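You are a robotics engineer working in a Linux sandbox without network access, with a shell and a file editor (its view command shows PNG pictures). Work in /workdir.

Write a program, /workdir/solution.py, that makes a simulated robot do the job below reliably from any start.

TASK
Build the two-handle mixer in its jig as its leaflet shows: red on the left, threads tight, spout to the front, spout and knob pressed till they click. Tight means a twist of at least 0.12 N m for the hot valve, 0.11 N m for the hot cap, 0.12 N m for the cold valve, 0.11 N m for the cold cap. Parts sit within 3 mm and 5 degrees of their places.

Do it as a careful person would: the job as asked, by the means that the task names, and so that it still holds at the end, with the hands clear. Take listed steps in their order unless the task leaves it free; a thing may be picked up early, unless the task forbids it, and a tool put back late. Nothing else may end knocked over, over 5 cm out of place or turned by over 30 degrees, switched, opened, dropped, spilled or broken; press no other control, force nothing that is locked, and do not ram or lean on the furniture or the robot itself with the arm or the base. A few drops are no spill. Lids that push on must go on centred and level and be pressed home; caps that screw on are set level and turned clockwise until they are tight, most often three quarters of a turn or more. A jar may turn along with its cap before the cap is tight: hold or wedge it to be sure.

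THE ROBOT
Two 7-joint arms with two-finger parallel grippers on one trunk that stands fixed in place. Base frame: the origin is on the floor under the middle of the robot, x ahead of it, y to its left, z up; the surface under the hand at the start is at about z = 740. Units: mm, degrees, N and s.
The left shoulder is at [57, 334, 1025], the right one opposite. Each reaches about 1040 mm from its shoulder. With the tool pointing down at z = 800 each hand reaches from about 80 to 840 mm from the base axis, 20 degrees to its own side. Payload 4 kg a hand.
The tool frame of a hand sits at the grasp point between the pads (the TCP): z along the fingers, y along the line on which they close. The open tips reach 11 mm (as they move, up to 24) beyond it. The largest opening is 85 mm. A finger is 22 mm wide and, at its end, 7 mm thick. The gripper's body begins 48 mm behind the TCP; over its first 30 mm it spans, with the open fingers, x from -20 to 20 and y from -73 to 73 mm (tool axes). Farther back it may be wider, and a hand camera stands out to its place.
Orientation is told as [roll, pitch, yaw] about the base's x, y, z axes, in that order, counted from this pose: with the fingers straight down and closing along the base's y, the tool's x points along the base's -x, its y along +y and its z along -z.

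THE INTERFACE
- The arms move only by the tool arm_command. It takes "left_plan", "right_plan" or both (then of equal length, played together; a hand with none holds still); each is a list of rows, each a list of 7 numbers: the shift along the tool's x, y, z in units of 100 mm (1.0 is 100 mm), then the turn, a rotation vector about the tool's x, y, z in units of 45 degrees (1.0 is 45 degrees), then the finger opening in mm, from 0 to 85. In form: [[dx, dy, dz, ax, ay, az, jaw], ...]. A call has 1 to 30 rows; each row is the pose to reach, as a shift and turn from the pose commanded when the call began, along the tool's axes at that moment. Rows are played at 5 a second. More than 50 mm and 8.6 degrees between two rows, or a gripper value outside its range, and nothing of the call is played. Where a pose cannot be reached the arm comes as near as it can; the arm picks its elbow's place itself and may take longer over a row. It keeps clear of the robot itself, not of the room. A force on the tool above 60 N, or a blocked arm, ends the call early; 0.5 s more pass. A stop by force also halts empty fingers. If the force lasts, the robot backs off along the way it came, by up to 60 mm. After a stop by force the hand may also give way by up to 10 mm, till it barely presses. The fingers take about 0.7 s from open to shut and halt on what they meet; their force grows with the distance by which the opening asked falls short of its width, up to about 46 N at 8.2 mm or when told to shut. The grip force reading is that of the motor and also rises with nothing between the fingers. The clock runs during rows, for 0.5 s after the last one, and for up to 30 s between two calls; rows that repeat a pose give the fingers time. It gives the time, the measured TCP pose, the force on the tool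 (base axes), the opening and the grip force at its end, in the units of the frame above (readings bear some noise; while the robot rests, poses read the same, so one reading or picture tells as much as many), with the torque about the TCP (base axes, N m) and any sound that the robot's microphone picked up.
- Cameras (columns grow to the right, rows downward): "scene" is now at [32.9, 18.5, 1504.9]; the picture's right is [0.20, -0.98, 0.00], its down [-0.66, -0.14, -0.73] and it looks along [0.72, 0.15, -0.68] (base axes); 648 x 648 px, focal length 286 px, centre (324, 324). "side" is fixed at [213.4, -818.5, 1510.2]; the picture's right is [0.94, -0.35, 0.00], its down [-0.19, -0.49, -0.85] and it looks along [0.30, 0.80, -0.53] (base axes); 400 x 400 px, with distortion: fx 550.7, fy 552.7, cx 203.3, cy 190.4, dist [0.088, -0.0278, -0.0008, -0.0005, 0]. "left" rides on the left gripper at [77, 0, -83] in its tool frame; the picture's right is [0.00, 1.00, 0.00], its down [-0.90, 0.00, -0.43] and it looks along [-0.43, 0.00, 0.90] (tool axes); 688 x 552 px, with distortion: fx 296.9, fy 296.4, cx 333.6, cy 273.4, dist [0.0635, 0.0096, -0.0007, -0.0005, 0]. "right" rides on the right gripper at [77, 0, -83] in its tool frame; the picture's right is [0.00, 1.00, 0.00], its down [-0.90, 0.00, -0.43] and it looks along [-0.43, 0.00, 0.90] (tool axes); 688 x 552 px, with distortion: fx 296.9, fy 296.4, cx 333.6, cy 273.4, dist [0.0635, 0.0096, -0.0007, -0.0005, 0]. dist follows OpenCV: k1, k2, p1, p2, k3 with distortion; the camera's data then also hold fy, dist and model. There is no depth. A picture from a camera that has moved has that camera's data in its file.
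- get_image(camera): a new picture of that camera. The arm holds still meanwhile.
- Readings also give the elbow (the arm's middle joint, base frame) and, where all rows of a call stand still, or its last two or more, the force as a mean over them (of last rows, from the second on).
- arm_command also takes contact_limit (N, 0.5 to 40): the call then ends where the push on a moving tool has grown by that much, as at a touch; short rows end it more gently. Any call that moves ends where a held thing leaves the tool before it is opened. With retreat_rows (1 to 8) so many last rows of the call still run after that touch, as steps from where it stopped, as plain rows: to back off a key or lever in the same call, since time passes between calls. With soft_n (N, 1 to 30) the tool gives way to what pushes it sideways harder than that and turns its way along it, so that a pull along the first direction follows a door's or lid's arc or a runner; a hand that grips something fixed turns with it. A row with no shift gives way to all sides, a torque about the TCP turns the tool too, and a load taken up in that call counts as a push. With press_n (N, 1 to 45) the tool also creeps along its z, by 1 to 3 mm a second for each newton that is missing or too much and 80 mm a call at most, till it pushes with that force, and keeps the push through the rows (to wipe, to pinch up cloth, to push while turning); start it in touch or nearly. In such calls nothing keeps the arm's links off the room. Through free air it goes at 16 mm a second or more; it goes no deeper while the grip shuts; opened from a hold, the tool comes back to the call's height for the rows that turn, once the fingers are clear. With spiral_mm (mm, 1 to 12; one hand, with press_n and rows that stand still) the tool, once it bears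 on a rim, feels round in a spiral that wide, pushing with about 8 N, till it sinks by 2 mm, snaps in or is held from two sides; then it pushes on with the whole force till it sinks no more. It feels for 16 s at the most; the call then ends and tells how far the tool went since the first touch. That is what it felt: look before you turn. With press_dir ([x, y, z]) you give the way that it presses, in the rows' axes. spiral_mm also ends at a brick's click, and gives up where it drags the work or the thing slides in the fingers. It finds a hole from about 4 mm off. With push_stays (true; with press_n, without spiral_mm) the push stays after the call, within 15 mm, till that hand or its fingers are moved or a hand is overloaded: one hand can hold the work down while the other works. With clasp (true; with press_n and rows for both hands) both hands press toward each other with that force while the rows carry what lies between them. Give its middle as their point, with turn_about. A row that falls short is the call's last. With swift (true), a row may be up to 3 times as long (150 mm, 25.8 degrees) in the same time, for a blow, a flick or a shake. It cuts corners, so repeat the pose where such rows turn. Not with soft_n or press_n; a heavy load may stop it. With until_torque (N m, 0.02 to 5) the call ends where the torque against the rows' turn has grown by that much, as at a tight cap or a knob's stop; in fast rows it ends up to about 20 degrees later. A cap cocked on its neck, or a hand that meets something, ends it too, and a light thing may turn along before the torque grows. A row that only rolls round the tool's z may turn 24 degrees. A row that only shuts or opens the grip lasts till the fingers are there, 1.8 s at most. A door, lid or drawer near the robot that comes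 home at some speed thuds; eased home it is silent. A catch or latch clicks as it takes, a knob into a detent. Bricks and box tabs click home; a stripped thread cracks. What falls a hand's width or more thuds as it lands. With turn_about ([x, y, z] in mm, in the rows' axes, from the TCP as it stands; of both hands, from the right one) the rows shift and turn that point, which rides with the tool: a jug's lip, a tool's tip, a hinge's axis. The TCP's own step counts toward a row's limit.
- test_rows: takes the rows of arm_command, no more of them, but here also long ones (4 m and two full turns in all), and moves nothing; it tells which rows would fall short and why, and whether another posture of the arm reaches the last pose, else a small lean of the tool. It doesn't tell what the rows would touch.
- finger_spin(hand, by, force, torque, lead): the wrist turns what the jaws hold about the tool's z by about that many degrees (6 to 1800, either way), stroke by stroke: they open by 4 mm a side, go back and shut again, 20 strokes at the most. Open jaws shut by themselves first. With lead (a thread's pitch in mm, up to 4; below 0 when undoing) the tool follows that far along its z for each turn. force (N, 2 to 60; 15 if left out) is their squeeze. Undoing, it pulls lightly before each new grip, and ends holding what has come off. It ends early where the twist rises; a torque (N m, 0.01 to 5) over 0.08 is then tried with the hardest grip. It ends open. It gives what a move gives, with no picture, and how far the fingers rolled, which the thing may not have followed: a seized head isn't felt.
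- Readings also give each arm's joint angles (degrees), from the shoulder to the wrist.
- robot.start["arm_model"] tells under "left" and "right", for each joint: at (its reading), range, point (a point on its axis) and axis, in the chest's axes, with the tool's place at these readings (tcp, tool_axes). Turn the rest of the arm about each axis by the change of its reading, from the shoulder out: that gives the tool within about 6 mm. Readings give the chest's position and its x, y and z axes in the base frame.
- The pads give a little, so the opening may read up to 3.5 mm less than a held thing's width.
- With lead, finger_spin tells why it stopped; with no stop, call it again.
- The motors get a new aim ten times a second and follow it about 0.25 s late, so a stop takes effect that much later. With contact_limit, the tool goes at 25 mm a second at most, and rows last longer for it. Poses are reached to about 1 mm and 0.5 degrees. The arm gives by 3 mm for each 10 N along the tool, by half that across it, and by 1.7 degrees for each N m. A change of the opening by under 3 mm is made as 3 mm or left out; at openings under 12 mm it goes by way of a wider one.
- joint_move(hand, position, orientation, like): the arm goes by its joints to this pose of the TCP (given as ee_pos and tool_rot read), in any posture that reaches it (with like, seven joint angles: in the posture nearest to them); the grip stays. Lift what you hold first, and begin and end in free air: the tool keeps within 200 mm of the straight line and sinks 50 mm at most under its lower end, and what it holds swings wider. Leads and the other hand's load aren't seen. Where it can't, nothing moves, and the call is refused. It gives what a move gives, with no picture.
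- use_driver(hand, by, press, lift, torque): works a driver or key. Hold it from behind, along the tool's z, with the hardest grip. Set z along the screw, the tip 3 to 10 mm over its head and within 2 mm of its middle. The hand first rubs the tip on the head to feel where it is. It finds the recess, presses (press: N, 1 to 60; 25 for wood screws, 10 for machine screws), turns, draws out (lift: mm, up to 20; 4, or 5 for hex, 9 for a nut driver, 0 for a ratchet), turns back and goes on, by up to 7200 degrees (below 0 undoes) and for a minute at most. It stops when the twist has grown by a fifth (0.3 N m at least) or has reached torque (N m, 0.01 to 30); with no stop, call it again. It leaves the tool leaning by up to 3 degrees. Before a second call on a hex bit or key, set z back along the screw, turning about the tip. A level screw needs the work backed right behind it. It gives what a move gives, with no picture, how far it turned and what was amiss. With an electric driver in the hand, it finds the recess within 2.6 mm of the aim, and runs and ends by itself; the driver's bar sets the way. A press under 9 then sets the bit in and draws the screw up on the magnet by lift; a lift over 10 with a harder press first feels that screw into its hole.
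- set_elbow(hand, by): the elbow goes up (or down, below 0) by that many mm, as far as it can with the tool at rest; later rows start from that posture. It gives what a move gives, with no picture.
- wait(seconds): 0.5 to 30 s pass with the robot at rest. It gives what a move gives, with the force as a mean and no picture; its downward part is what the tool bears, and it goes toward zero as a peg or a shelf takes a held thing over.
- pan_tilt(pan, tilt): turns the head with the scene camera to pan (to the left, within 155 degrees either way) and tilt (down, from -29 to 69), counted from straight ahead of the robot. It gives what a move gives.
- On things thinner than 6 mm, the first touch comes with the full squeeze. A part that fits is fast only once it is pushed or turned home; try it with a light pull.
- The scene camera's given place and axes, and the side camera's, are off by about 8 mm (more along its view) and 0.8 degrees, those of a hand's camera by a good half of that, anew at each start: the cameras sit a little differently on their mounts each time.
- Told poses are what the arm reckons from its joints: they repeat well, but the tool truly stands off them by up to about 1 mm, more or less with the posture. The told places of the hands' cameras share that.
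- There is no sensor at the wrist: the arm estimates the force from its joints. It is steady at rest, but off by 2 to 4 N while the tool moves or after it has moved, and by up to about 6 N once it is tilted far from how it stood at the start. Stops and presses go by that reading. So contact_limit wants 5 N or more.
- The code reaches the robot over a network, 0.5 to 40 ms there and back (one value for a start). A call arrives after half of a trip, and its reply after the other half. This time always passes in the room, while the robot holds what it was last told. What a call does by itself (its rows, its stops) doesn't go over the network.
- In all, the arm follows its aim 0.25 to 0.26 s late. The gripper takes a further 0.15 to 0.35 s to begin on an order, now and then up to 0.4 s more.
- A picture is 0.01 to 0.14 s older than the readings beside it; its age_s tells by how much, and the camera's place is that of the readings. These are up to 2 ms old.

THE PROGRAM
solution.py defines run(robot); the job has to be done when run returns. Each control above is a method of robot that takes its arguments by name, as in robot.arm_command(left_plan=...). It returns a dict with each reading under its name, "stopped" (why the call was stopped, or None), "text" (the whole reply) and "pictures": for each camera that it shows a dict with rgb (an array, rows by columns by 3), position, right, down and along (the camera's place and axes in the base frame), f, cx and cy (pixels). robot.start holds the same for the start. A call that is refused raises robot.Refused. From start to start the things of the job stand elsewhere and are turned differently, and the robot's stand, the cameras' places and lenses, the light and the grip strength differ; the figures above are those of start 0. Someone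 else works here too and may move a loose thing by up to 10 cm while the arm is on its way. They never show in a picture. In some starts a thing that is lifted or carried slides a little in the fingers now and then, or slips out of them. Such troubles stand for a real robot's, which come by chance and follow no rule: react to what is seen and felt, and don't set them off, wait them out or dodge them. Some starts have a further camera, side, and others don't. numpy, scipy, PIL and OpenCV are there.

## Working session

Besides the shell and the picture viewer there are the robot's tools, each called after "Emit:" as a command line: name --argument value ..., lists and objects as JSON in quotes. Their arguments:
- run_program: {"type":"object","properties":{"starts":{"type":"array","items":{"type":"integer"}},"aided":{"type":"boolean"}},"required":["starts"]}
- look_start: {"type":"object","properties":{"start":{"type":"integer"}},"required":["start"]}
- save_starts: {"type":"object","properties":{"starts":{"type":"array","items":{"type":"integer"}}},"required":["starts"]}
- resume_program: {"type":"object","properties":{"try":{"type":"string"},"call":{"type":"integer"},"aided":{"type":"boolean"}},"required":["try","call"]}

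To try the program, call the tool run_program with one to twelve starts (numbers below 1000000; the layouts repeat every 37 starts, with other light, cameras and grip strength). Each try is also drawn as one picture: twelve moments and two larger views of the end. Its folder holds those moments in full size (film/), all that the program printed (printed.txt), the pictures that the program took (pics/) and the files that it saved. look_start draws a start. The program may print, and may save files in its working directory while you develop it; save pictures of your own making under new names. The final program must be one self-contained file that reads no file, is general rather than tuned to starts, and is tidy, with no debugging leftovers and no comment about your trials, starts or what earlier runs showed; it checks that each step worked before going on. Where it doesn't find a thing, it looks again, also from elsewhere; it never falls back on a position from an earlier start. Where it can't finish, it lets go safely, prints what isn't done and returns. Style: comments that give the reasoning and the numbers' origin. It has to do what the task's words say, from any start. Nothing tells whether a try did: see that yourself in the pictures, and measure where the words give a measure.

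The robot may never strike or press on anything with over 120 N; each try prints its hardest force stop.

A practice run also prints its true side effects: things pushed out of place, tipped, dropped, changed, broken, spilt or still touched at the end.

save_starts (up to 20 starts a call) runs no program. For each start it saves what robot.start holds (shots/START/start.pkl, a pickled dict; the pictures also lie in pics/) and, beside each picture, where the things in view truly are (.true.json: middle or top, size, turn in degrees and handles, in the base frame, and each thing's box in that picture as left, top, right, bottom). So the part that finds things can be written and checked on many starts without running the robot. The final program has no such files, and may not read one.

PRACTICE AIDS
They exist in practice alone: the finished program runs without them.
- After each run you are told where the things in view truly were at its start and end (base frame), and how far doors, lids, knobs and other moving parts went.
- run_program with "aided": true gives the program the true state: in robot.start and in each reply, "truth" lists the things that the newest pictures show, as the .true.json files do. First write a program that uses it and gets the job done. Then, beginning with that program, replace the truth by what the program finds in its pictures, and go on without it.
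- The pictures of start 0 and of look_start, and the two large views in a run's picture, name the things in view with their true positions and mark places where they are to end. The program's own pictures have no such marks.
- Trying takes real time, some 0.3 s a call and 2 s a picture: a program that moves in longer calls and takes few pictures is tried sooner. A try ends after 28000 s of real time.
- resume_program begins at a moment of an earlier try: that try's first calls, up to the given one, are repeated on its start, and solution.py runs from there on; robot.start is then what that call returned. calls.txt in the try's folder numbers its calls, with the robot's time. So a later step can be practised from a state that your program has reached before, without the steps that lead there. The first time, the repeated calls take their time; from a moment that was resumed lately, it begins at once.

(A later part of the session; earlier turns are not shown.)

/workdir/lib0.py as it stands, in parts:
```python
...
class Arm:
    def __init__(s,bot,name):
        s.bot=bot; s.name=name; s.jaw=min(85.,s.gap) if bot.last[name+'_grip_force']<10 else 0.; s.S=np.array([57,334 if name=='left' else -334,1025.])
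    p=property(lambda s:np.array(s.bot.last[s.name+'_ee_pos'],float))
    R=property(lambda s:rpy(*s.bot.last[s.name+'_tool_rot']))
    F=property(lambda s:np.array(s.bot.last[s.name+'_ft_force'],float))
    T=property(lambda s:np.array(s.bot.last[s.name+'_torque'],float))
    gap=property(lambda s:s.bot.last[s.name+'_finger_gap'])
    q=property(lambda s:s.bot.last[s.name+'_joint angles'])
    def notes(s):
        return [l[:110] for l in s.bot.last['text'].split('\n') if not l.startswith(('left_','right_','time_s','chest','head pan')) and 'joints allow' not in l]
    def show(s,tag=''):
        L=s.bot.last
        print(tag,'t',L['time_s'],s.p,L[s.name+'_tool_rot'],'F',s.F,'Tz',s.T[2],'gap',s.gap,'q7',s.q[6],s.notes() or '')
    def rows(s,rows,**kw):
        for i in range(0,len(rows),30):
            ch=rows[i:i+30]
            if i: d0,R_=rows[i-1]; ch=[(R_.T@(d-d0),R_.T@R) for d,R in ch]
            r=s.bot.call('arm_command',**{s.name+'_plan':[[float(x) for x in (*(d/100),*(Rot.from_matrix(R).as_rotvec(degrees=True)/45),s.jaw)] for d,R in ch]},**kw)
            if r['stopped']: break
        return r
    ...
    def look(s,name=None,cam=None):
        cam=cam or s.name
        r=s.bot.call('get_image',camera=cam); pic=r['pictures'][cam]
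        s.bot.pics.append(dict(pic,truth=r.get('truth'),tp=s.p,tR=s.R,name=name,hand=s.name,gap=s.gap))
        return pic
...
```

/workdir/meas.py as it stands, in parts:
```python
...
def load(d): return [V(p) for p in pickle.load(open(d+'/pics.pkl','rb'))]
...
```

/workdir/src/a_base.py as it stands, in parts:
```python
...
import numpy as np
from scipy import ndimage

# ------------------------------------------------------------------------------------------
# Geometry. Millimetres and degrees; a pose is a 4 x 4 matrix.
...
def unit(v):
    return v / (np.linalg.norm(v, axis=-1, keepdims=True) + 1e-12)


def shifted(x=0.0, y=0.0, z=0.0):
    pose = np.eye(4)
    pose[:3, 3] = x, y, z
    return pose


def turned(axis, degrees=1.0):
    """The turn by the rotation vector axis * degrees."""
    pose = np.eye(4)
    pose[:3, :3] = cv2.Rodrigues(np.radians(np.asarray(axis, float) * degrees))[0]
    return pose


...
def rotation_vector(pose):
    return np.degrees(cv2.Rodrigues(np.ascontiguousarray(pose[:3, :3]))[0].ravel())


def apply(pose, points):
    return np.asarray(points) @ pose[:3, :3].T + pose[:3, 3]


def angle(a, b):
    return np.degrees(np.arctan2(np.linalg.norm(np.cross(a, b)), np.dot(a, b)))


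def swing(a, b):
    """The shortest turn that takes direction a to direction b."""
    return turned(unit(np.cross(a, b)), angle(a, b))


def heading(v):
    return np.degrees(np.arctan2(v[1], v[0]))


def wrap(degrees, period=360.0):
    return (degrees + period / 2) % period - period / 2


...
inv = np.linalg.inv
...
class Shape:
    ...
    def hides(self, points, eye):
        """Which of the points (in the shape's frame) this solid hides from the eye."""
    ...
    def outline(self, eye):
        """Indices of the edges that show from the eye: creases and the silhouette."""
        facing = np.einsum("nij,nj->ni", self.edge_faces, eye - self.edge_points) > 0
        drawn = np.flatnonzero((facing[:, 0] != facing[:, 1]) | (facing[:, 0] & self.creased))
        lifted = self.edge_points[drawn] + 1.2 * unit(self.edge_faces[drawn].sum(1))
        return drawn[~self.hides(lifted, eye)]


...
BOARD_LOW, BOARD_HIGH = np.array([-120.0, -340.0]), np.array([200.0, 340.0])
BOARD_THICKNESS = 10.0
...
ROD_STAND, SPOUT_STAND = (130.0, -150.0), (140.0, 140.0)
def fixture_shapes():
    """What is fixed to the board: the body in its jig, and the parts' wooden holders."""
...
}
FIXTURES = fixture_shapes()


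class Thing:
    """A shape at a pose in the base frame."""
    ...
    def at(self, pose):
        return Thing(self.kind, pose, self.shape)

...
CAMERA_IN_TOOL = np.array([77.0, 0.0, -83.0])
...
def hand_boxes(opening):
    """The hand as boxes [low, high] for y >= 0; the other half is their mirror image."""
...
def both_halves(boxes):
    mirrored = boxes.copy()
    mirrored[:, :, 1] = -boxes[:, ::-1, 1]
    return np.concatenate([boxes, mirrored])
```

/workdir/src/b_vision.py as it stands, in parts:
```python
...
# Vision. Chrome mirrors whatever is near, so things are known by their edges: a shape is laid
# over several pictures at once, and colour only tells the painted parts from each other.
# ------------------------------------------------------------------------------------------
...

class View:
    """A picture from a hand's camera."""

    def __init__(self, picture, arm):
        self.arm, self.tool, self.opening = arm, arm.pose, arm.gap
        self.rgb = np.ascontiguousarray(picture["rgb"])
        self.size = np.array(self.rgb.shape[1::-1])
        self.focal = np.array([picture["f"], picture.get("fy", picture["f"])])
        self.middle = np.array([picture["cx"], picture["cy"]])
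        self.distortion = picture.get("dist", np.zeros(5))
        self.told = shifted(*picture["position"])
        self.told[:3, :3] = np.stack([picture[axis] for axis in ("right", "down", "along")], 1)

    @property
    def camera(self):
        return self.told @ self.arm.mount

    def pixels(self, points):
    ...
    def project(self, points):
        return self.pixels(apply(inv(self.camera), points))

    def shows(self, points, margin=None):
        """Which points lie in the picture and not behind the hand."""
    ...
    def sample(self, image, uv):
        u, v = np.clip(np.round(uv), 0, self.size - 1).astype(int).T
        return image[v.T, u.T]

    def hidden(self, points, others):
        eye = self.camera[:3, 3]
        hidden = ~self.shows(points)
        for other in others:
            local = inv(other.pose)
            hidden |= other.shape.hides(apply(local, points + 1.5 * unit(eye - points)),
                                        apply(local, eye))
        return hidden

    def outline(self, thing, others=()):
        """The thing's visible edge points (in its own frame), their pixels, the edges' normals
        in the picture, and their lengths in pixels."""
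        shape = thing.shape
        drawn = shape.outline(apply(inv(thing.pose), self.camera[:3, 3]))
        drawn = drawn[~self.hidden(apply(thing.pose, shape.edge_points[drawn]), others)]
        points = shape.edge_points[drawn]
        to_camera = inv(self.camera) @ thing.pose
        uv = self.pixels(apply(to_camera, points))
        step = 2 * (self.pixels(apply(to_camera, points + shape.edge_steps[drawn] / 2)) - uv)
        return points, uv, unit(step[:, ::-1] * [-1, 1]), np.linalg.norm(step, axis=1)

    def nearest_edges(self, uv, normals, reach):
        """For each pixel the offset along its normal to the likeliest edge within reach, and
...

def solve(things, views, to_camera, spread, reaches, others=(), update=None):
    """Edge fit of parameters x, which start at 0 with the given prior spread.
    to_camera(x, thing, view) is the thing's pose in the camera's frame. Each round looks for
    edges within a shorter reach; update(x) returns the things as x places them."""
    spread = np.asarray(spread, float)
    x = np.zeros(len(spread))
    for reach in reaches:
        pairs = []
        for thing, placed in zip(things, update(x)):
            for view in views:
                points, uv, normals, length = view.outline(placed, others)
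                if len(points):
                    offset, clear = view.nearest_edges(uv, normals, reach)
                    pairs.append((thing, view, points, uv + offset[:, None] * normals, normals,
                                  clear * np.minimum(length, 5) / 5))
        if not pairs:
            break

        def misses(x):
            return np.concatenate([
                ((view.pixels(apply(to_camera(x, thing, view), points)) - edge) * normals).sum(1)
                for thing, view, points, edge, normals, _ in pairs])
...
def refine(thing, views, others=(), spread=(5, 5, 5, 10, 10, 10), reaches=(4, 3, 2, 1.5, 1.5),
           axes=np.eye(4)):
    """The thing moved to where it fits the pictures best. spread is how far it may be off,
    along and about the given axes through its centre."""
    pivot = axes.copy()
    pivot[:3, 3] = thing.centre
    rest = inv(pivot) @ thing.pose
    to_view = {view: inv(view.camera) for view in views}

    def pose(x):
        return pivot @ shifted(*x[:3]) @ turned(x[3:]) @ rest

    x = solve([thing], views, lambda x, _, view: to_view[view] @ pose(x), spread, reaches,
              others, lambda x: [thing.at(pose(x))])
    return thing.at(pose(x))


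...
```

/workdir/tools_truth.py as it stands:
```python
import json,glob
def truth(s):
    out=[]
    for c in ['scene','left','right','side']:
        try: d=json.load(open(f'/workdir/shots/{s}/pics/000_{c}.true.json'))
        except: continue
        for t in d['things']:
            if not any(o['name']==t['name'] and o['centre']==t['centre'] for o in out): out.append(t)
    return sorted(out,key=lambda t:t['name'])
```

View /workdir/v/a.png

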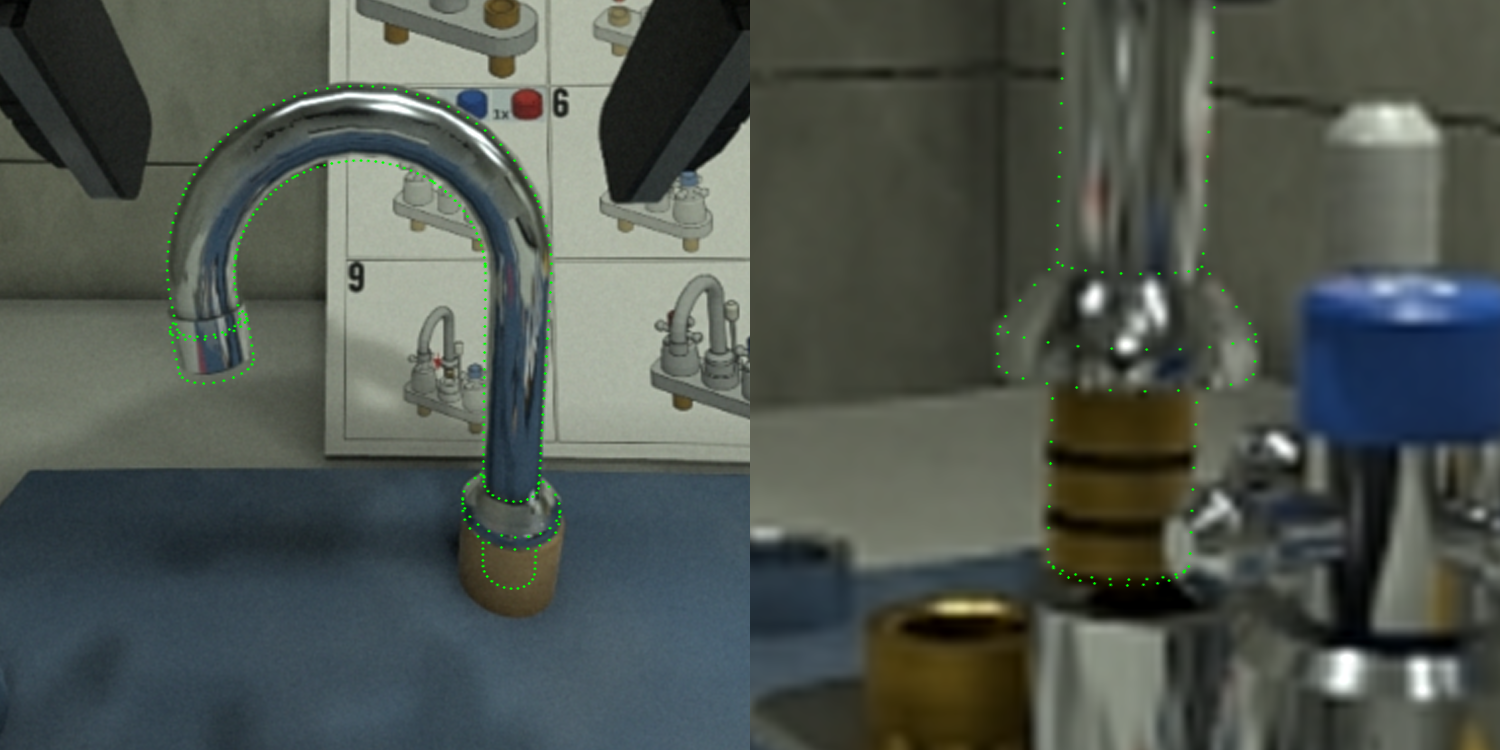

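```bash
cd /workdir; cat > src/c_arm.py <<'E'


# ------------------------------------------------------------------------------------------
# The arms.
# ------------------------------------------------------------------------------------------
FINGERS_DOWN = np.diag([-1.0, 1.0, -1.0, 1.0])
ROW_SHIFT, ROW_TURN, ROW_ROLL, ROWS = 40.0, 8.0, 20.0, 30  # a little inside the stated limits
OPEN = 85.0
TOUCH = 8.0  # N: twice the error of the force reading on a moving tool


class Trouble(Exception):
    """A step went otherwise than planned; it may be tried again."""


def tool_pose(position, camera_side, lean=(0.0, 0.0, 0.0)):
    """The fingers down and the camera towards a heading, then leant by a rotation vector."""
    return shifted(*position) @ turned(lean) @ turned(Z, camera_side + 180) @ FINGERS_DOWN


def side_and_lean(tool):
    lean = swing(-Z, tool[:3, 2])
    return heading(lean[:3, :3].T @ tool[:3, 0]), rotation_vector(lean)


def backed_off(tool, distance):
    return tool @ shifted(z=-distance)


def raised(pose, height):
    return shifted(z=height) @ pose


class Arm:
    def __init__(self, robot, readings, name):
        self.robot, self.readings, self.name = robot, readings, name
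        self.side = 1 if name == "left" else -1
        model = readings["arm_model"][name]
        shoulder, elbow, wrist = np.array(model["point"])[[1, 3, 5]]
        self.shoulder = shoulder + readings["chest position"]
        self.upper_arm, self.forearm, self.hand = np.linalg.norm(
            [elbow - shoulder, wrist - elbow, model["tcp"] - wrist], axis=1)
        self.stretch = self.upper_arm + self.forearm - 14  # a straight elbow stalls the arm
        self.mount, self.mount_doubt = np.eye(4), 6.0  # the camera's error, till it is known
        self.jaw = OPEN
        self.heard = ""

    def call(self, control, **arguments):
        reply = getattr(self.robot, control)(**arguments)
        self.readings.update(reply)
        self.heard += " ".join(line for line in reply["text"].splitlines() if "heard" in line)
        return reply

    def reading(self, name):
        return np.array(self.readings[f"{self.name}_{name}"], float)

    @property
    def gap(self):
        return float(self.reading("finger_gap"))

    @property
    def pose(self):
        roll, pitch, yaw = self.reading("tool_rot")
        return (shifted(*self.reading("ee_pos")) @ turned(Z, yaw) @ turned(Y, pitch)
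                @ turned(X, roll) @ FINGERS_DOWN)

    def look(self):
        return View(self.call("get_image", camera=self.name)["pictures"][self.name], self)

    # What the arm can reach, reckoned with its elbow up.
    def span(self, tool):
        """From the shoulder to the wrist."""
        return tool[:3, 3] - self.hand * tool[:3, 2] - self.shoulder

    def roll(self, tool):
        """About the last joint's angle: 0 with the camera on the side away from the shoulder."""
        return wrap(side_and_lean(tool)[0] - heading(self.span(tool)))

    def effort(self, tool):
        """0 for an easy pose, about 1 close to a joint's end, infinite beyond."""
        span = self.span(tool)
        length = np.linalg.norm(span)
        lean = angle(tool[:3, 2], -Z)
        if not 330 < length < self.stretch or lean > 92 or span[0] < 120:
            return np.inf
        out = span / length
        along = (self.upper_arm ** 2 - self.forearm ** 2 + length ** 2) / (2 * length)
        elbow = along * out + np.sqrt(self.upper_arm ** 2 - along ** 2) * unit(Z - out[2] * out)
        bend = angle(span - elbow, tool[:3, 2])  # joint 6 ends at 117, joint 7 at 175
        near = np.array([(length - self.stretch) / 40, (bend - 110) / 20,
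                         (abs(self.roll(tool)) - 155 + lean / 3) / 60]) + 1
        return np.inf if near.max() > 1 else float((np.maximum(near, 0) ** 2).sum())

    def drawn_in(self, tool):
        """The pose, moved level towards the shoulder as far as the arm's length asks."""
        span = self.span(tool)
        level = span * [1, 1, 0]
        excess = np.linalg.norm(level) - np.sqrt(max(self.stretch ** 2 - span[2] ** 2, 0))
        return shifted(*-max(excess, 0) * unit(level)) @ tool

    def way(self, start, goal, step=ROW_SHIFT):
        """Poses from start to goal, the wrist rolling the way round that its last joint can."""
        (side, lean), (goal_side, goal_lean) = side_and_lean(start), side_and_lean(goal)
        twist = wrap(goal_side - side)
        roll = self.roll(start)
        if abs(roll) > 150:  # which end of its range the joint is at, only the reading tells
            roll = -self.side * self.reading("joint angles")[6]
        roll += twist + wrap(heading(self.span(start)) - heading(self.span(goal)))
        if abs(roll - self.roll(goal)) > 180 and abs(twist) > 10:
            twist -= 360 * np.sign(roll - self.roll(goal))
        shift = goal[:3, 3] - start[:3, 3]
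        count = int(max(np.linalg.norm(shift) / step,
                        (abs(twist) + np.linalg.norm(goal_lean - lean)) / ROW_TURN)) + 1
        return [tool_pose(start[:3, 3] + t * shift, side + t * twist, lean + t * (goal_lean - lean))
                for t in np.arange(1, count + 1) / count]

    # Moves.
    def play(self, poses, **options):
        """Go through the poses. Returns why the arm stopped early, or None."""
        origin = self.pose
        for first in range(0, len(poses), ROWS):
            steps = [inv(origin) @ pose for pose in poses[first:first + ROWS]]
            rows = [[*(step[:3, 3] / 100).tolist(), *(rotation_vector(step) / 45).tolist(),
                     float(self.jaw)] for step in steps]
            reply = self.call("arm_command", **{f"{self.name}_plan": rows}, **options)
            if reply["stopped"] or "out of reach" in reply["text"]:
                return reply["stopped"] or "out of reach"
            origin = origin @ steps[-1]
        return None

    def follow(self, poses):
        stopped = self.play(poses)
        if stopped:
            raise Trouble(f"the {self.name} arm stopped: {stopped}")

    def move(self, goal, step=ROW_SHIFT):
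        self.follow(self.way(self.pose, goal, step))

    def settle(self, goal):
        """Friction leaves the tool about 1 mm short; a second and third go make that up."""
        for _ in range(3):
            if np.linalg.norm(self.pose[:3, 3] - goal[:3, 3]) > 0.35:
                self.move(goal)

    def feel(self, goal):
        """Go slowly towards the goal till something is touched. Returns how far short it ends.
        The force reading may end the move in free air, so a touch has to repeat."""
        direction = unit(goal[:3, 3] - self.pose[:3, 3])
        for _ in range(6):
            before = self.pose[:3, 3]
            stopped = self.play(self.way(self.pose, goal, 10), contact_limit=TOUCH)
            if not stopped or direction @ (self.pose[:3, 3] - before) < 1.0:
                break
        return direction @ (goal[:3, 3] - self.pose[:3, 3])

    def grip(self, jaw):
        self.jaw = min(jaw, OPEN)
        self.play([self.pose])
E
python - <<'E'
s=open('/workdir/src/b_vision.py').read()
s=s.replace('''    """A picture from a hand's camera."""

    def __init__(self, picture, arm):
        self.arm, self.tool, self.opening = arm, arm.pose, arm.gap
''','''    """A picture from a hand's camera, or from the head's if no arm is given."""

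    def __init__(self, picture, arm=None):
        self.arm = arm
        self.tool, self.opening = (arm.pose, arm.gap) if arm else (None, None)
''').replace("return self.told @ self.arm.mount\n","return self.told @ self.arm.mount if self.arm else self.told\n")
open('/workdir/src/b_vision.py','w').write(s)
E
cat > t5.py <<'E'
exec(open('dev.py').read())
from tools_truth import truth
ims=[]
for s in range(37):
    st=pickle.load(open(f'shots/{s}/start.pkl','rb'))
    b=[t for t in truth(s) if t['name']=='tap board'][0]['centre']
    out=[]
    for cam in ('scene','left','right'):
        v=View(st['pictures'][cam])
        g=np.stack(np.meshgrid(np.arange(-150,151,10),np.arange(-330,331,10),[0]),-1).reshape(-1,3)+[b[0],b[1],750]
        t=np.stack(np.meshgrid(np.arange(-290,-200,10),np.arange(-330,331,10),[0]),-1).reshape(-1,3)+[b[0],b[1],740]
        c=np.median(v.sample(v.rgb,v.project(g)),0); d=np.median(v.sample(v.rgb,v.project(t)),0)
        out.append(f'{c.astype(int)} b/r {c[2]/c[0]:.2f} b/g {c[2]/c[1]:.2f} T b/r {d[2]/d[0]:.2f}')
    if s%2==0: print(s,b[:2],st['head pan, tilt'],' | '.join(out[:2]))
E
python t5.py
```

```text
0 [690.0, 150.0] [11.7, 42.8] [68 82 91] b/r 1.34 b/g 1.11 T b/r 0.92 | [66 83 93] b/r 1.41 b/g 1.12 T b/r 0.95
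2 [640.0, 150.0] [15.0, 47.2] [71 83 90] b/r 1.27 b/g 1.08 T b/r 0.86 | [65 77 85] b/r 1.31 b/g 1.10 T b/r 0.88Traceback (most recent call last):
  File "/workdir/t5.py", line 6, in <module>
    b=[t for t in truth(s) if t['name']=='tap board'][0]['centre']
      ~~~~~~~~~~~~~~~~~~~~~~~~~~~~~~~~~~~~~~~~~~~~~~~^^^
IndexError: list index out of range
```

```bash
cd /workdir; sed -i "s/b=\[t for t in truth(s) if t\['name'\]=='tap board'\]\[0\]\['centre'\]/b=np.array([t for t in truth(s) if t['name']=='tap body'][0]['centre'])+[33,0,0]/" t5.py; sed -i 's/if s%2==0: print/print/' t5.py; python t5.py | cut -c1-150
```

```text
0 [690. 150.] [11.7, 42.8] [68 82 91] b/r 1.34 b/g 1.11 T b/r 0.92 | [66 83 93] b/r 1.41 b/g 1.12 T b/r 0.95
1 [690.   0.] [7.0, 54.8] [67 76 82] b/r 1.22 b/g 1.08 T b/r 0.84 | [79 89 96] b/r 1.22 b/g 1.08 T b/r 0.84
2 [640. 150.] [15.0, 47.2] [71 83 90] b/r 1.27 b/g 1.08 T b/r 0.86 | [65 77 85] b/r 1.31 b/g 1.10 T b/r 0.88
3 [690.  50.] [0.5, 41.9] [63 75 84] b/r 1.33 b/g 1.12 T b/r 0.90 | [64 75 84] b/r 1.31 b/g 1.12 T b/r 0.90
4 [690.   0.] [-4.3, 52.6] [61 72 79] b/r 1.30 b/g 1.10 T b/r 0.89 | [56 65 71] b/r 1.27 b/g 1.09 T b/r 0.88
5 [740.  50.] [8.2, 45.0] [ 76  93 108] b/r 1.42 b/g 1.16 T b/r 0.96 | [80 90 96] b/r 1.20 b/g 1.07 T b/r 0.84
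6 [640. -50.] [1.3, 48.6] [66 77 81] b/r 1.23 b/g 1.05 T b/r 0.82 | [60 69 72] b/r 1.20 b/g 1.04 T b/r 0.81
7 [740. 150.] [8.4, 44.1] [61 70 74] b/r 1.21 b/g 1.06 T b/r 0.82 | [75 87 94] b/r 1.25 b/g 1.08 T b/r 0.85
8 [640.   0.] [3.4, 43.0] [ 88 103 107] b/r 1.22 b/g 1.04 T b/r 0.82 | [73 88 94] b/r 1.29 b/g 1.07 T b/r 0.88
9 [690.   0.] [-1.5, 44.7] [ 78  95 104] b/r 1.33 b/g 1.09 T b/r 0.91 | [66 79 86] b/r 1.30 b/g 1.09 T b/r 0.89
10 [690. 100.] [5.6, 48.0] [ 84  99 108] b/r 1.29 b/g 1.09 T b/r 0.90 | [72 81 87] b/r 1.21 b/g 1.07 T b/r 0.85
11 [640.  50.] [7.1, 53.2] [75 82 86] b/r 1.15 b/g 1.05 T b/r 0.77 | [67 78 84] b/r 1.25 b/g 1.08 T b/r 0.82
12 [640. 150.] [10.3, 47.6] [ 92 106 113] b/r 1.23 b/g 1.07 T b/r 0.84 | [ 82  95 103] b/r 1.26 b/g 1.08 T b/r 0.84
13 [740.  50.] [10.5, 49.5] [ 97 106 111] b/r 1.14 b/g 1.05 T b/r 0.77 | [72 79 83] b/r 1.15 b/g 1.05 T b/r 0.79
14 [740.   0.] [1.8, 34.6] [65 74 80] b/r 1.23 b/g 1.08 T b/r 0.82 | [63 72 80] b/r 1.27 b/g 1.11 T b/r 0.86
15 [740.  50.] [3.3, 41.4] [67 78 85] b/r 1.27 b/g 1.09 T b/r 0.85 | [54 66 72] b/r 1.33 b/g 1.09 T b/r 0.86
16 [640.   0.] [-2.9, 45.1] [75 88 92] b/r 1.23 b/g 1.05 T b/r 0.83 | [ 89 103 111] b/r 1.25 b/g 1.08 T b/r 0.85Traceback (most recent call last):
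  File "/workdir/t5.py", line 6, in <module>
    b=np.array([t for t in truth(s) if t['name']=='tap body'][0]['centre'])+[33,0,0]
               ~~~~~~~~~~~~~~~~~~~~~~~~~~~~~~~~~~~~~~~~~~~~~~^^^
IndexError: list index out of range
```

```bash
cd /workdir; cat > src/d_scene.py <<'E'


# ------------------------------------------------------------------------------------------
# What stands where, and how near the hand may come to it.
# ------------------------------------------------------------------------------------------
TABLE_TOP = 740.0
AMPLE = 15.0  # a clearance beyond this is no better


def find_board(view):
    """The work frame from the head's picture, to about 15 mm, or None. The board is the one
    large thing on the table that is bluer than the grey room (blue to red: 1.45 times)."""
    cell = 5.0
    ratio = (view.rgb[..., 2] + 3.0) / (view.rgb[..., 0] + 3.0)
    blue = ratio > 1.25 * np.median(ratio)
    grid = np.stack(np.meshgrid(np.arange(150, 1250, cell), np.arange(-900, 900, cell), [0.0],
                                indexing="ij"), -1)[:, :, 0]
    best, work = 0.45, None  # the arms may hide half of it
    for yaw in sorted(range(-30, 31, 2), key=abs):
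        plane = shifted(z=TABLE_TOP + BOARD_THICKNESS) @ turned(Z, yaw)
        votes = view.sample(blue, view.project(apply(plane, grid))).astype(float)
        size = (BOARD_HIGH - BOARD_LOW) / cell
        share = ndimage.gaussian_filter(ndimage.uniform_filter(votes, size.astype(int)), 2)
        if share.max() > best:
            middle = grid[np.unravel_index(share.argmax(), share.shape)]
            best, work = share.max(), plane @ shifted(*middle[:2] - (BOARD_LOW + BOARD_HIGH) / 2)
    return work


class Scene:
    def __init__(self, work):
        self.work = work
        self.loose = []    # things, in the base frame
        self.mounted = []  # things, in the work frame: they go along if the board slides

    @property
    def fixed(self):
        return ([Thing("fixture", self.work, shape) for shape in FIXTURES]
                + [thing.at(self.work @ thing.pose) for thing in self.mounted])

    def things(self, but=None):
        return self.fixed + [thing for thing in self.loose if thing is not but]

    def obstacles(self, but=None):
        return np.vstack([thing.cloud for thing in self.things(but)] + [apply(self.work, LEAFLET)])

    def floor(self, points, margin=0.0):
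        """The height of the board or of the table under the points."""
        xy = apply(inv(self.work), points)[..., :2]
        on_board = ((xy > BOARD_LOW - margin) & (xy < BOARD_HIGH + margin)).all(-1)
        return self.work[2, 3] - BOARD_THICKNESS * ~on_board


CORNERS = np.array(list(itertools.product((0, 1), repeat=3)))


def box_corners(boxes):
    return boxes[:, CORNERS, (0, 1, 2)].reshape(-1, 3)


def hand_clearance(tool, boxes, points):
    """The least distance from the hand to the points, up to AMPLE."""
    local = (points - tool[:3, 3]) @ tool[:3, :3]
    local[:, 1] = np.abs(local[:, 1])
    local = local[((local > boxes.min((0, 1)) - AMPLE) & (local < boxes.max((0, 1)) + AMPLE)).all(1)]
    outside = np.maximum(boxes[:, :1] - local, local - boxes[:, 1:])
    distance = np.linalg.norm(np.maximum(outside, 0), axis=2) + np.minimum(outside.max(2), 0)
    return distance.min(initial=AMPLE)


def floor_clearance(scene, tool, boxes):
    corners = apply(tool, box_corners(both_halves(boxes)))
    return (corners[:, 2] - scene.floor(corners, margin=8)).min()


def travel(arm, scene, goal, load=None):
    """Up, across and down to the goal, as low as is clear of everything. load: the held thing,
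    in the tool's frame."""
    start, points, boxes = arm.pose, scene.obstacles(), hand_boxes(arm.jaw or arm.gap)
    nearest = cKDTree(points)

    def clear(tool):
        room = min(hand_clearance(tool, boxes, points), floor_clearance(scene, tool, boxes) - 25)
        if load:
            cloud = apply(tool, load.cloud)
            room = min(room, cloud[:, 2].min() - scene.work[2, 3] - 15,
                       nearest.query(cloud, distance_upper_bound=AMPLE)[0].min())
        return room > 10

    step = 30 if load else ROW_SHIFT
    for height in max(start[2, 3], goal[2, 3]) + np.arange(0, 260, 15):
        up, over = (raised(pose, height - pose[2, 3]) for pose in (start, goal))
        across = [arm.drawn_in(pose) for pose in [up] + arm.way(up, over, 15)]
        if all(map(clear, across)):
            break
    else:
        raise Trouble("no clear way")
    corners = [start, across[0], across[-1], goal]
    arm.follow([arm.drawn_in(pose) for a, b in zip(corners, corners[1:])
                for pose in arm.way(a, b, step)])


def viewpoints(arms, scene, point, distance, count, subject=None):
    """Up to count poses of one arm that aim at the point from well different directions.
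    The camera sees the tool's axis from 50 mm beyond the TCP on, between the open fingers."""
    points, boxes = scene.obstacles(), hand_boxes(OPEN)
    screens = scene.things(subject) if subject else []
    options = []
    for arm in arms:
        back = unit((arm.shoulder - point) * [1, 1, 0])
        for lean, around in [(0, 0), (15, 0)] + list(itertools.product((25, 40), (-50, 0, 50))):
            tip = lean * np.cross(Z, apply(turned(Z, around), back))
            for roll in range(-135, 136, 45):
                tool = backed_off(tool_pose(point, heading(-back) + roll, tip), distance)
                cost = arm.effort(tool) + lean / 40 + np.linalg.norm(point - arm.shoulder) / 100
                if (cost < np.inf and hand_clearance(tool, boxes, points) >= AMPLE
                        and floor_clearance(scene, tool, boxes) > AMPLE):
                    eye = apply(tool, CAMERA_IN_TOOL)
                    if subject:
                        sample = subject.cloud[::len(subject.cloud) // 40]
                        cost += 4 * screened(sample, eye, screens).mean()
                    options.append((cost, arm, tool, unit(eye - point)))
    chosen = []
    while options and len(chosen) < count:
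        chosen.append(min(options, key=lambda option: option[0] + sum(
            3 * np.exp(-(angle(option[3], other[3]) / 30) ** 2) for other in chosen)))
        options = [option for option in options
                   if option[1] is chosen[0][1] and option is not chosen[-1]]
    return [(arm, tool) for _, arm, tool, _ in chosen]


def calibrate(arm, scene, views):
    """Fit the camera's place on the hand, and the work frame, to the fixtures in the views."""
    mount, work = arm.mount, scene.work

    def frame(x):
        return work @ shifted(*x[6:9]) @ turned(Z, x[9])

    def camera_error(x):
        return mount @ shifted(*x[:3]) @ turned(x[3:6])

    def update(x):
        arm.mount, scene.work = camera_error(x), frame(x)
        return scene.fixed

    solve(scene.fixed, views, lambda x, _, view: inv(view.told @ camera_error(x)) @ frame(x),
          (4, 4, 4, 0.6, 0.6, 0.6, 8, 8, 2, 2), (9, 7, 5, 4, 3, 2, 1.5, 1.5), update, scene.fixed)
E
python - <<'E'
s=open('/workdir/src/a_base.py').read()
s=s.replace("from scipy import ndimage\n","from scipy import ndimage\nfrom scipy.spatial import cKDTree\n")
s=s.replace("FIXTURES = fixture_shapes()\n","""FIXTURES = fixture_shapes()
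# The leaflet leans on the wall behind the board; it is taken wider than it is.
LEAFLET = np.array([(225 + 0.55 * z, y, z) for y in range(-300, 301, 10) for z in range(0, 270, 10)])
""")
open('/workdir/src/a_base.py','w').write(s)
s=open('/workdir/src/b_vision.py').read()
a=s.index("    def hidden(self"); b=s.index("    def outline(self, thing")
s=s[:a]+'''    def hidden(self, points, others):
        return ~self.shows(points) | screened(points, self.camera[:3, 3], others)

'''+s[b:]
s=s.replace('''class View:''','''def screened(points, eye, things):
    """Which of the points the things hide from the eye."""
    hidden = np.zeros(len(points), bool)
    if len(points):
        rays = unit(eye - points)
        for thing in things:
            aside = np.linalg.norm(np.cross(thing.centre - points, rays), axis=1)
            if aside.min() < thing.shape.radius:
                local = inv(thing.pose)
                hidden |= thing.shape.hides(apply(local, points + 1.5 * rays), apply(local, eye))
    return hidden


class View:''')
s=s.replace("def solve(things, views, to_camera, spread, reaches, others=(), update=None):","def solve(things, views, to_camera, spread, reaches, update, others):")
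s=s.replace("""              others, lambda x: [thing.at(pose(x))])""","""              lambda x: [thing.at(pose(x))], others)""")
s=s.replace("view.outline(placed, others)\n                if len(points):\n                    offset, clear = view.nearest_edges(uv, normals, reach)","view.outline(\n                    placed, [other for other in others if other.shape is not thing.shape])\n                if len(points):\n                    offset, clear = view.nearest_edges(uv, normals, reach)")
open('/workdir/src/b_vision.py','w').write(s)
E
cat > zdev.py <<'E'


# ---- development harness (not part of the final file) ----
import pickle as _pk, time as _tm, traceback as _tb, os as _os, glob as _gl
np.set_printoptions(precision=1, suppress=True, linewidth=200, legacy='1.25')
_run, _print = run, print
class _Proxy:
    def __init__(s, robot, tape=None):
        s._r=robot; s.Refused=robot.Refused; s.log=open('log.txt','w'); s.tape=[]; s.old=tape or []
        s.start=s.old[0][2] if s.old else robot.start
        s.tape.append(('start',{},s.start)); s.t0=_tm.process_time()
    def __getattr__(s, name):
        def call(**kw):
            n=len(s.tape)
            if n<len(s.old):
                if s.old[n][0]!=name: raise RuntimeError(f'tape differs at {n}: {name} / {s.old[n][0]}')
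                r=s.old[n][2]
            else: r=getattr(s._r,name)(**kw)
            s.tape.append((name,kw,r))
            h=kw.get('hand') or kw.get('camera') or ('left' if 'left_plan' in kw else 'right')
            if h in ('left','right') and h+'_ee_pos' in r:
                notes=[l[:150] for l in r['text'].split('\n') if not l.startswith(('left_','right_','time_s','chest','head pan')) and 'joints allow' not in l]
                rows=kw.get(h+'_plan',[]); o={k:v for k,v in kw.items() if not k.endswith('_plan') and k not in('hand','camera')}
                s.log.write(f"{n} t{r['time_s']} {h[0].upper()} {name[:5]}{len(rows) or ''} {o or ''} {r[h+'_ee_pos']} {r[h+'_tool_rot']} F{r[h+'_ft_force']} T{r[h+'_torque'][2]} g{r[h+'_finger_gap']} q{[round(q) for q in r[h+'_joint angles']]} e{[round(q) for q in r[h+'_elbow']]} {notes or ''}\n".replace(', ',','))
            else: s.log.write(f'{n} {name} {r["text"][:300]!r}\n')
            s.log.flush(); return r
        return call
def _pack(tape):
    def pic(p): return dict(p,rgb=cv2.imencode('.png',np.ascontiguousarray(p['rgb']),[cv2.IMWRITE_PNG_COMPRESSION,1])[1])
    return [(n,k,dict(r,pictures={c:pic(p) for c,p in (r.get('pictures') or {}).items()})) for n,k,r in tape]
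def _unpack(fn,upto=None):
    T=_pk.load(open(fn,'rb'))[:upto]
    for n,k,r in T:
        for p in r['pictures'].values(): p['rgb']=cv2.imdecode(p['rgb'],1)
    return T
_RESUME=None
def run(robot):
    global print
    P=_Proxy(robot,_unpack(_RESUME[0],_RESUME[1]+1) if _RESUME else None)
    def print(*a,**k):
        P.log.write('# '+' '.join(map(str,a))+'\n'); P.log.flush(); lines.append(' '.join(map(str,a)))
    lines=[]
    try: _run(P)
    except Exception: print(_tb.format_exc())
    _pk.dump(_pack(P.tape),open('tape.pkl','wb'))
    _print(lines[-1][-600:] if lines else '', f'| cpu {_tm.process_time()-P.t0:.0f}s')
E
cat > ex2.py <<'E'


def run(robot):
    readings=dict(robot.start); arms=[Arm(robot,readings,n) for n in ('left','right')]
    scene=Scene(find_board(View(readings['pictures']['scene']))); print(scene.work[:3,3],heading(scene.work[:3,0]))
    rng=np.random.default_rng(0)
    def park(arm): travel(arm,scene,tool_pose((400,arm.side*400,1040),0))
    keep=[Thing('spout',scene.work@shifted(*SPOUT_STAND,0)@turned(Z,a)) for a in range(0,360,45)]
    scene.loose=keep
    for arm in arms: park(arm)
    for arm in arms:
        hub=apply(scene.work,(0,0,70))
        stops=viewpoints([arm],scene,hub,130,5)
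        for p in [(-70,130),(-70,290),(90,230)]:
            stops+=viewpoints([arm],scene,apply(scene.work,(p[0],p[1]*arm.side,0)),210,1)
        for i,(_,tool) in enumerate(sorted(stops[:5],key=lambda s:arm.roll(s[1]))+stops[5:]):
            print('view',tool[:3,3],'roll',round(arm.roll(tool)),'lean',side_and_lean(tool)[1],'effort',round(arm.effort(tool),2))
            travel(arm,scene,tool); arm.look()
        park(arm)
    if TEST:
        arm=arms[0]
        for k in range(60):
            tool=tool_pose((rng.uniform(500,820),rng.uniform(-100,450),rng.uniform(770,950)),rng.uniform(-180,180),rng.uniform(0,90)*apply(turned(Z,rng.uniform(-110,110)),-Y))
            W=arm.way(arm.pose,tool,400); W=W[::-1][::max(1,len(W)//8)][::-1]
            rows=[[*(s[:3,3]/100).tolist(),*(rotation_vector(s)/45).tolist(),85.] for s in (inv(arm.pose)@w for w in W)]
            r=robot.test_rows(left_plan=rows); print('T',tool[:3,3],'len',round(np.linalg.norm(arm.span(tool))),'roll',round(arm.roll(tool)),'lean',side_and_lean(tool)[1][:2],'eff',round(arm.effort(tool),2),list(r.keys()) if k==0 else '',r['text'][:400])
        for y in (450,250):
            arm.move(tool_pose((520,y,1150),0,(0,-80,0))); arm.look()
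        arm.move(tool_pose((520,450,1150),60,apply(turned(Z,60),(0,-80,0)))); arm.look()
TEST=True
E
cat src/[a-d]_*.py ex2.py zdev.py > solution.py; df -h /workdir | tail -1
```

```text
/dev/vda        252G  1.9G   80G   3% /
```

Emit:
run_program --starts '[0]'

```text
start 0: the program ran to its end; ended at 92 s after 104 calls; force stops 0; side effects: none; picture: runs/017_start0/film.png
truly, at the start (base frame, mm): bell shroud middle [541.0, 354.0, 769.0], turned 29.0 degrees; cross handle middle [662.0, 324.0, 760.0], turned -21.0 degrees; bell shroud middle [585.0, -65.0, 769.0], turned -90.0 degrees; cross handle middle [675.0, -10.0, 760.0], turned -90.0 degrees; spout ring middle [737.0, 458.0, 758.0], turned 95.0 degrees; waste rod middle [780.0, 0.0, 797.0], turned -90.0 degrees; hot valve middle [538.0, 21.0, 761.0], turned -121.0 degrees; hot cap middle [628.0, 449.0, 757.0], turned -171.0 degrees; cold valve middle [585.0, 10.0, 784.0], turned -90.0 degrees; cold cap middle [585.0, -140.0, 757.0], turned -90.0 degrees; swan spout middle [789.0, 337.0, 834.0], turned -179.0 degrees; rod knob middle [680.0, -110.0, 760.0], turned -90.0 degrees; tap body middle [657.0, 150.0, 793.0], turned -90.0 degrees; tap board middle [690.0, 150.0, 763.0], turned -90.0 degrees
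truly, at the end (base frame, mm): bell shroud middle [541.0, 354.0, 769.0], turned 29.0 degrees; cross handle middle [662.0, 324.0, 760.0], turned -21.0 degrees; bell shroud middle [585.0, -65.0, 769.0], turned -90.0 degrees; cross handle middle [675.0, -10.0, 760.0], turned -90.0 degrees; spout ring middle [737.0, 458.0, 758.0], turned 95.0 degrees; waste rod middle [780.0, 0.0, 797.0], turned -90.0 degrees; hot valve middle [538.0, 21.0, 761.0], turned -121.0 degrees; hot cap middle [628.0, 449.0, 757.0], turned -171.0 degrees; cold valve middle [585.0, 10.0, 784.0], turned -90.0 degrees; cold cap middle [585.0, -140.0, 757.0], turned -90.0 degrees; swan spout middle [789.0, 337.0, 834.0], turned -179.0 degrees; rod knob middle [680.0, -110.0, 760.0], turned -90.0 degrees
T [543.7  71.9 898.9] len 445 roll 162 lean [-25.9 -16.6] eff inf  every row is in reach | cpu 3s
```

```bash
cd /workdir; grep -v "^[0-9]* test_rows" runs/017_start0/log.txt | grep -v "arm_c" | cut -c1-230 | head -36; grep "^# T" runs/017_start0/log.txt | sed 's/^# T \[[^]]*\]//' | sed 's/every row is in reach/OK/' | cut -c1-170
```

```text
# [639.7 162.4 750. ] 2.0
# view [570.1 116.2 919.6] roll -108 lean [ 22.1 -33.3   0. ] effort 0.19
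4 get_image 'taken'
# view [639.7 162.4 950. ] roll -90 lean [0. 0. 0.] effort 0.0
6 get_image 'taken'
# view [639.7 162.4 950. ] roll 0 lean [0. 0. 0.] effort 0.0
8 get_image 'taken'
# view [639.7 162.4 950. ] roll 90 lean [0. 0. 0.] effort 0.0
10 get_image 'taken'
# view [606.3 239.  919.6] roll 108 lean [-36.7 -16.    0. ] effort 0.19
12 get_image 'taken'
# view [565.2 289.9 960. ] roll -90 lean [0. 0. 0.] effort 0.0
15 get_image 'taken'
# view [559.6 449.8 960. ] roll -90 lean [0. 0. 0.] effort 0.0
17 get_image 'taken'
# view [667.5 390.5 952.8] roll -90 lean [  1.4 -14.9   0. ] effort 0.0
19 get_image 'taken'
# view [614.2 140.5 945.6] roll -90 lean [  9.8 -11.4   0. ] effort 0.02
22 get_image 'taken'
# view [640.6  78.9 919.6] roll -70 lean [40.   0.4  0. ] effort 0.0
24 get_image 'taken'
# view [614.2 140.5 945.6] roll 0 lean [  9.8 -11.4   0. ] effort 0.02
26 get_image 'taken'
# view [585.5 171.4 937.8] roll 78 lean [ -4.1 -24.7   0. ] effort 0.03
28 get_image 'taken'
# view [576.3 108.  919.6] roll 135 lean [ 26.  -30.4   0. ] effort 0.79
30 get_image 'taken'
# view [574.3  30.1 960. ] roll -90 lean [0. 0. 0.] effort 0.0
33 get_image 'taken'
# view [ 579.9 -129.8  960. ] roll -90 lean [0. 0. 0.] effort 0.0
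35 get_image 'taken'
# view [687.2 -84.4 952.8] roll -90 lean [  5.6 -13.9   0. ] effort 0.0
37 get_image 'taken'
# T [703.8  48.4 777.4] len 888 roll -132 lean [73.2  1. ] eff inf ['stopped', 'text', 'left hand would fall short', 'pictures'] left hand would fall short: row 9, 10, 11 (row 9: joint 6 at its end (1 is at the shoulder); short by
# T [694.1 301.2 867.9] len 779 roll 138 lean [-69.3  24.4] eff inf  left hand would fall short: row 9, 10 (row 9: joint 6 at its end (1 is at the shoulder); short by 10.0 mm and 5.0 degrees; no clear posture reaches the last pose
# T [774.4 -81.5 901.3] len 628 roll -69 lean [ 12.3 -76.7] eff 0.0  every row is in reach
 len 888 roll -132 lean [73.2  1. ] eff inf ['stopped', 'text', 'left hand would fall short', 'pictures'] left hand would fall short: row 9, 10, 11 (row 9: joint 6 at its
 len 779 roll 138 lean [-69.3  24.4] eff inf  left hand would fall short: row 9, 10 (row 9: joint 6 at its end (1 is at the shoulder); short by 10.0 mm and 5.0 degrees; n
 len 628 roll -69 lean [ 12.3 -76.7] eff 0.0  OK
 len 476 roll -87 lean [ 32.3 -51. ] eff 0.04  OK
 len 560 roll -145 lean [ 33.7 -51.7] eff inf  OK
 len 499 roll 88 lean [-31.5 -35.3] eff 0.02  OK
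 len 473 roll -78 lean [-32.5 -39.9] eff 0.0  OK
 len 623 roll 169 lean [  9.3 -18.2] eff inf  OK
 len 605 roll -126 lean [-78.3   9.8] eff 1.68  OK
 len 628 roll 130 lean [-20.5   3.1] eff 0.49  OK
 len 620 roll 71 lean [ 16.5 -21.2] eff 0.0  OK
 len 554 roll -124 lean [56.5  3.9] eff 0.63  OK
 len 684 roll -14 lean [52.8 18.1] eff 0.24  OK
 len 755 roll 30 lean [ 42.4 -21.7] eff inf  left hand would fall short: row 7 (row 7: joint 4 at its end (1 is at the shoulder); short by 14.0 mm and 1.0 degrees; no cle
 len 574 roll 163 lean [ 8.  -6.6] eff inf  OK
 len 858 roll 145 lean [86.8 16.2] eff inf  left hand would fall short: row 9, 10 (row 9: joint 4 at its end (1 is at the shoulder); short by 50.0 mm and 17.0 degrees; no
 len 492 roll 80 lean [-37.  -22.3] eff 0.0  OK
 len 728 roll 24 lean [39.7  3.4] eff inf  OK
 len 586 roll 166 lean [-62.1  18.4] eff inf  OK
 len 729 roll -168 lean [-75.4   7. ] eff inf  OK
 len 536 roll 33 lean [-19.5 -12.7] eff 0.0  OK
 len 607 roll -40 lean [ 10.9 -51.6] eff 0.0  OK
 len 526 roll 0 lean [ 34.4 -65.1] eff 0.0  OK
 len 696 roll 29 lean [-74.7 -15.9] eff 0.13  OK
 len 529 roll 129 lean [ 35.7 -11.2] eff 0.59  OK
 len 482 roll 97 lean [ 17.3 -17.6] eff 0.03  OK
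 len 678 roll -130 lean [ -9.1 -33. ] eff 0.59  OK
 len 602 roll -67 lean [23.9 -4.3] eff 0.0  OK
 len 679 roll 179 lean [-26.7  -9.8] eff inf  OK
 len 605 roll -171 lean [ 67.9 -48.2] eff inf  left hand would fall short: row 9 (row 9: joint 4 at its end (1 is at the shoulder); short by 38.0 mm and 266.0 degrees; an
 len 646 roll 64 lean [-61.6 -18.5] eff 0.0  OK
 len 501 roll 21 lean [  1.7 -17.4] eff 0.0  OK
 len 759 roll 58 lean [ 0.5 -0.3] eff inf  left hand would fall short: row 4 (row 4: joint 4 at its end (1 is at the shoulder); short by 23.0 mm and 1.0 degrees; no clear
 len 668 roll -124 lean [-55.7 -23.6] eff 0.68  OK
 len 588 roll -125 lean [ 36.3 -26.6] eff 0.56  OK
 len 508 roll 105 lean [-3.1 -7.3] eff 0.05  OK
 len 694 roll 85 lean [-81.6 -11.5] eff 0.19  OK
 len 464 roll 73 lean [-43.  -12.3] eff 0.0  OK
 len 730 roll 25 lean [ 41.  -20.2] eff inf  OK
 len 626 roll 142 lean [42.  13.2] eff inf  OK
 len 230 roll -2 lean [ 28.2 -67.6] eff inf  left hand would fall short: row 9, 10 (row 9: joint 4 at its end (1 is at the shoulder); short by 19.0 mm and 7.0 degrees; no
 len 546 roll 102 lean [-21.3 -26.9] eff 0.09  OK
 len 830 roll -49 lean [-79.    1.2] eff inf  left hand would fall short: row 12, 13, 14 (row 12: joint 4 at its end (1 is at the shoulder); short by 28.0 mm and 5.0 degr
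 len 584 roll -90 lean [-62.4 -35.4] eff 0.1  OK
 len 630 roll -137 lean [-34.4  12.5] eff 0.8  OK
 len 817 roll 92 lean [71.  20.4] eff inf  left hand would fall short: row 9, 10 (row 9: joint 4, 6 at its end (1 is at the shoulder); short by 22.0 mm and 5.0 degrees; n
 len 717 roll -156 lean [ 37.5 -25.5] eff inf  left hand would fall short: row 10 (row 10: joint 4 at its end (1 is at the shoulder); short by 44.0 mm and 305.0 degrees; 
 len 747 roll 96 lean [ 22.6 -13.7] eff inf  left hand would fall short: row 13 (row 13: joint 4 at its end (1 is at the shoulder); short by 7.0 mm and 1.0 degrees; no cl
 len 536 roll -116 lean [-11.6 -41.3] eff 0.34  OK
 len 621 roll -167 lean [ 58.3 -19.8] eff inf  OK
 len 741 roll 104 lean [ 48.6 -16.1] eff inf  OK
 len 585 roll -59 lean [ -6.2 -14.1] eff 0.0  OK
 len 498 roll -136 lean [-48.9 -43.4] eff inf  OK
 len 625 roll -40 lean [-80.9   1.5] eff 0.63  OK
 len 556 roll 79 lean [-19.8 -25.9] eff 0.0  OK
 len 852 roll -143 lean [14.6 -1.4] eff inf  left hand would fall short: row 7, 8 (row 7: joint 4 at its end (1 is at the shoulder); short by 54.0 mm and 15.0 degrees; no
 len 711 roll 32 lean [ 0.8 -0.7] eff 0.55  OK
 len 589 roll -142 lean [  6.2 -21.3] eff 0.83  OK
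 len 405 roll -117 lean [ 36.3 -38.7] eff 0.43  OK
 len 445 roll 162 lean [-25.9 -16.6] eff inf  OK
```

```bash
cd /workdir; sed -i 's/^TEST=True/TEST=False/' ex2.py; cat src/[a-d]_*.py ex2.py zdev.py > solution.py
cat > dev.py <<'E'
import pickle,glob,json,sys,time
for f in sorted(glob.glob('/workdir/src/[a-h]_*.py')): exec(compile(open(f).read(),f,'exec'))
np.set_printoptions(precision=2,suppress=True,linewidth=170,legacy='1.25')
def tape(run):
    T=pickle.load(open(f'/workdir/runs/{run}/tape.pkl','rb'))
    for n,k,r in T:
        for p in r['pictures'].values(): p['rgb']=cv2.imdecode(p['rgb'],1)
    return T
def tapeviews(run):
    T=tape(run); readings=dict(T[0][2]); arms={n:Arm(None,readings,n) for n in('left','right')}; V=[]; truth=[]
    for i,(n,k,r) in enumerate(T):
        readings.update(r)
        if n=='get_image' and k['camera'] in arms:
            v=View(r['pictures'][k['camera']],arms[k['camera']]); v.n=i; v.truth=r.get('truth'); V.append(v)
    return T,arms,V
def overlay(v,things,sc=3,half=None,others=(),centre=None,col=(0,255,0)):
    c=v.project(things[0].centre if centre is None else centre)
    if half is None: half=int(things[0].shape.radius*297/np.linalg.norm(things[0].centre-v.camera[:3,3])*1.15)+6
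    if sc>20: sc=sc/(2*half)
    M=np.array([[-sc,0,sc*(c[0]+half)],[0,-sc,sc*(c[1]+half)]]); n=int(round(2*half*sc))
    im=cv2.warpAffine(v.rgb,M,(n,n),flags=cv2.INTER_CUBIC)
    for t in things:
        P,uv,nr,L=v.outline(t,[o for o in others if o.shape is not t.shape])
        for q in uv@M[:,:2].T+M[:,2]: cv2.circle(im,(int(q[0]*16),int(q[1]*16)),10,col,-1,cv2.LINE_AA,4)
    return im
def full(v,things=(),col=(0,255,0)):
    im=v.rgb.copy()
    for t in things:
        for q in v.outline(t)[1]: cv2.circle(im,(int(q[0]*16),int(q[1]*16)),4,col,-1,cv2.LINE_AA,4)
    return np.ascontiguousarray(im[::-1,::-1])
def sheet(ims,fn='/workdir/v/a.png',W=1600):
    x=y=h=w=0; pos=[]
    for im in ims:
        if x and x+im.shape[1]>W: x=0;y+=h;h=0
        pos.append((x,y)); x+=im.shape[1]; h=max(h,im.shape[0]); w=max(w,x)
    o=np.zeros((y+h,w,3),np.uint8)
    for im,(a,b) in zip(ims,pos): o[b:b+im.shape[0],a:a+im.shape[1]]=im
    cv2.imwrite(fn,o[...,::-1])
def label(im,s):
    for i,l in enumerate(str(s).split('\n')): cv2.putText(im,l,(2,12+13*i),0,0.42,(255,255,0),1,cv2.LINE_AA)
    return im
def half(im,f=0.5): return cv2.resize(im,None,fx=f,fy=f,interpolation=cv2.INTER_AREA)
E
python - <<'E'
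exec(open('dev.py').read())
T,arms,V=tapeviews('017_start0')
sheet([half(full(v),0.55) for v in V[:8]]+[full(v) for v in V[-3:-1]],W=1520)
E
```

```text
(no output)
```

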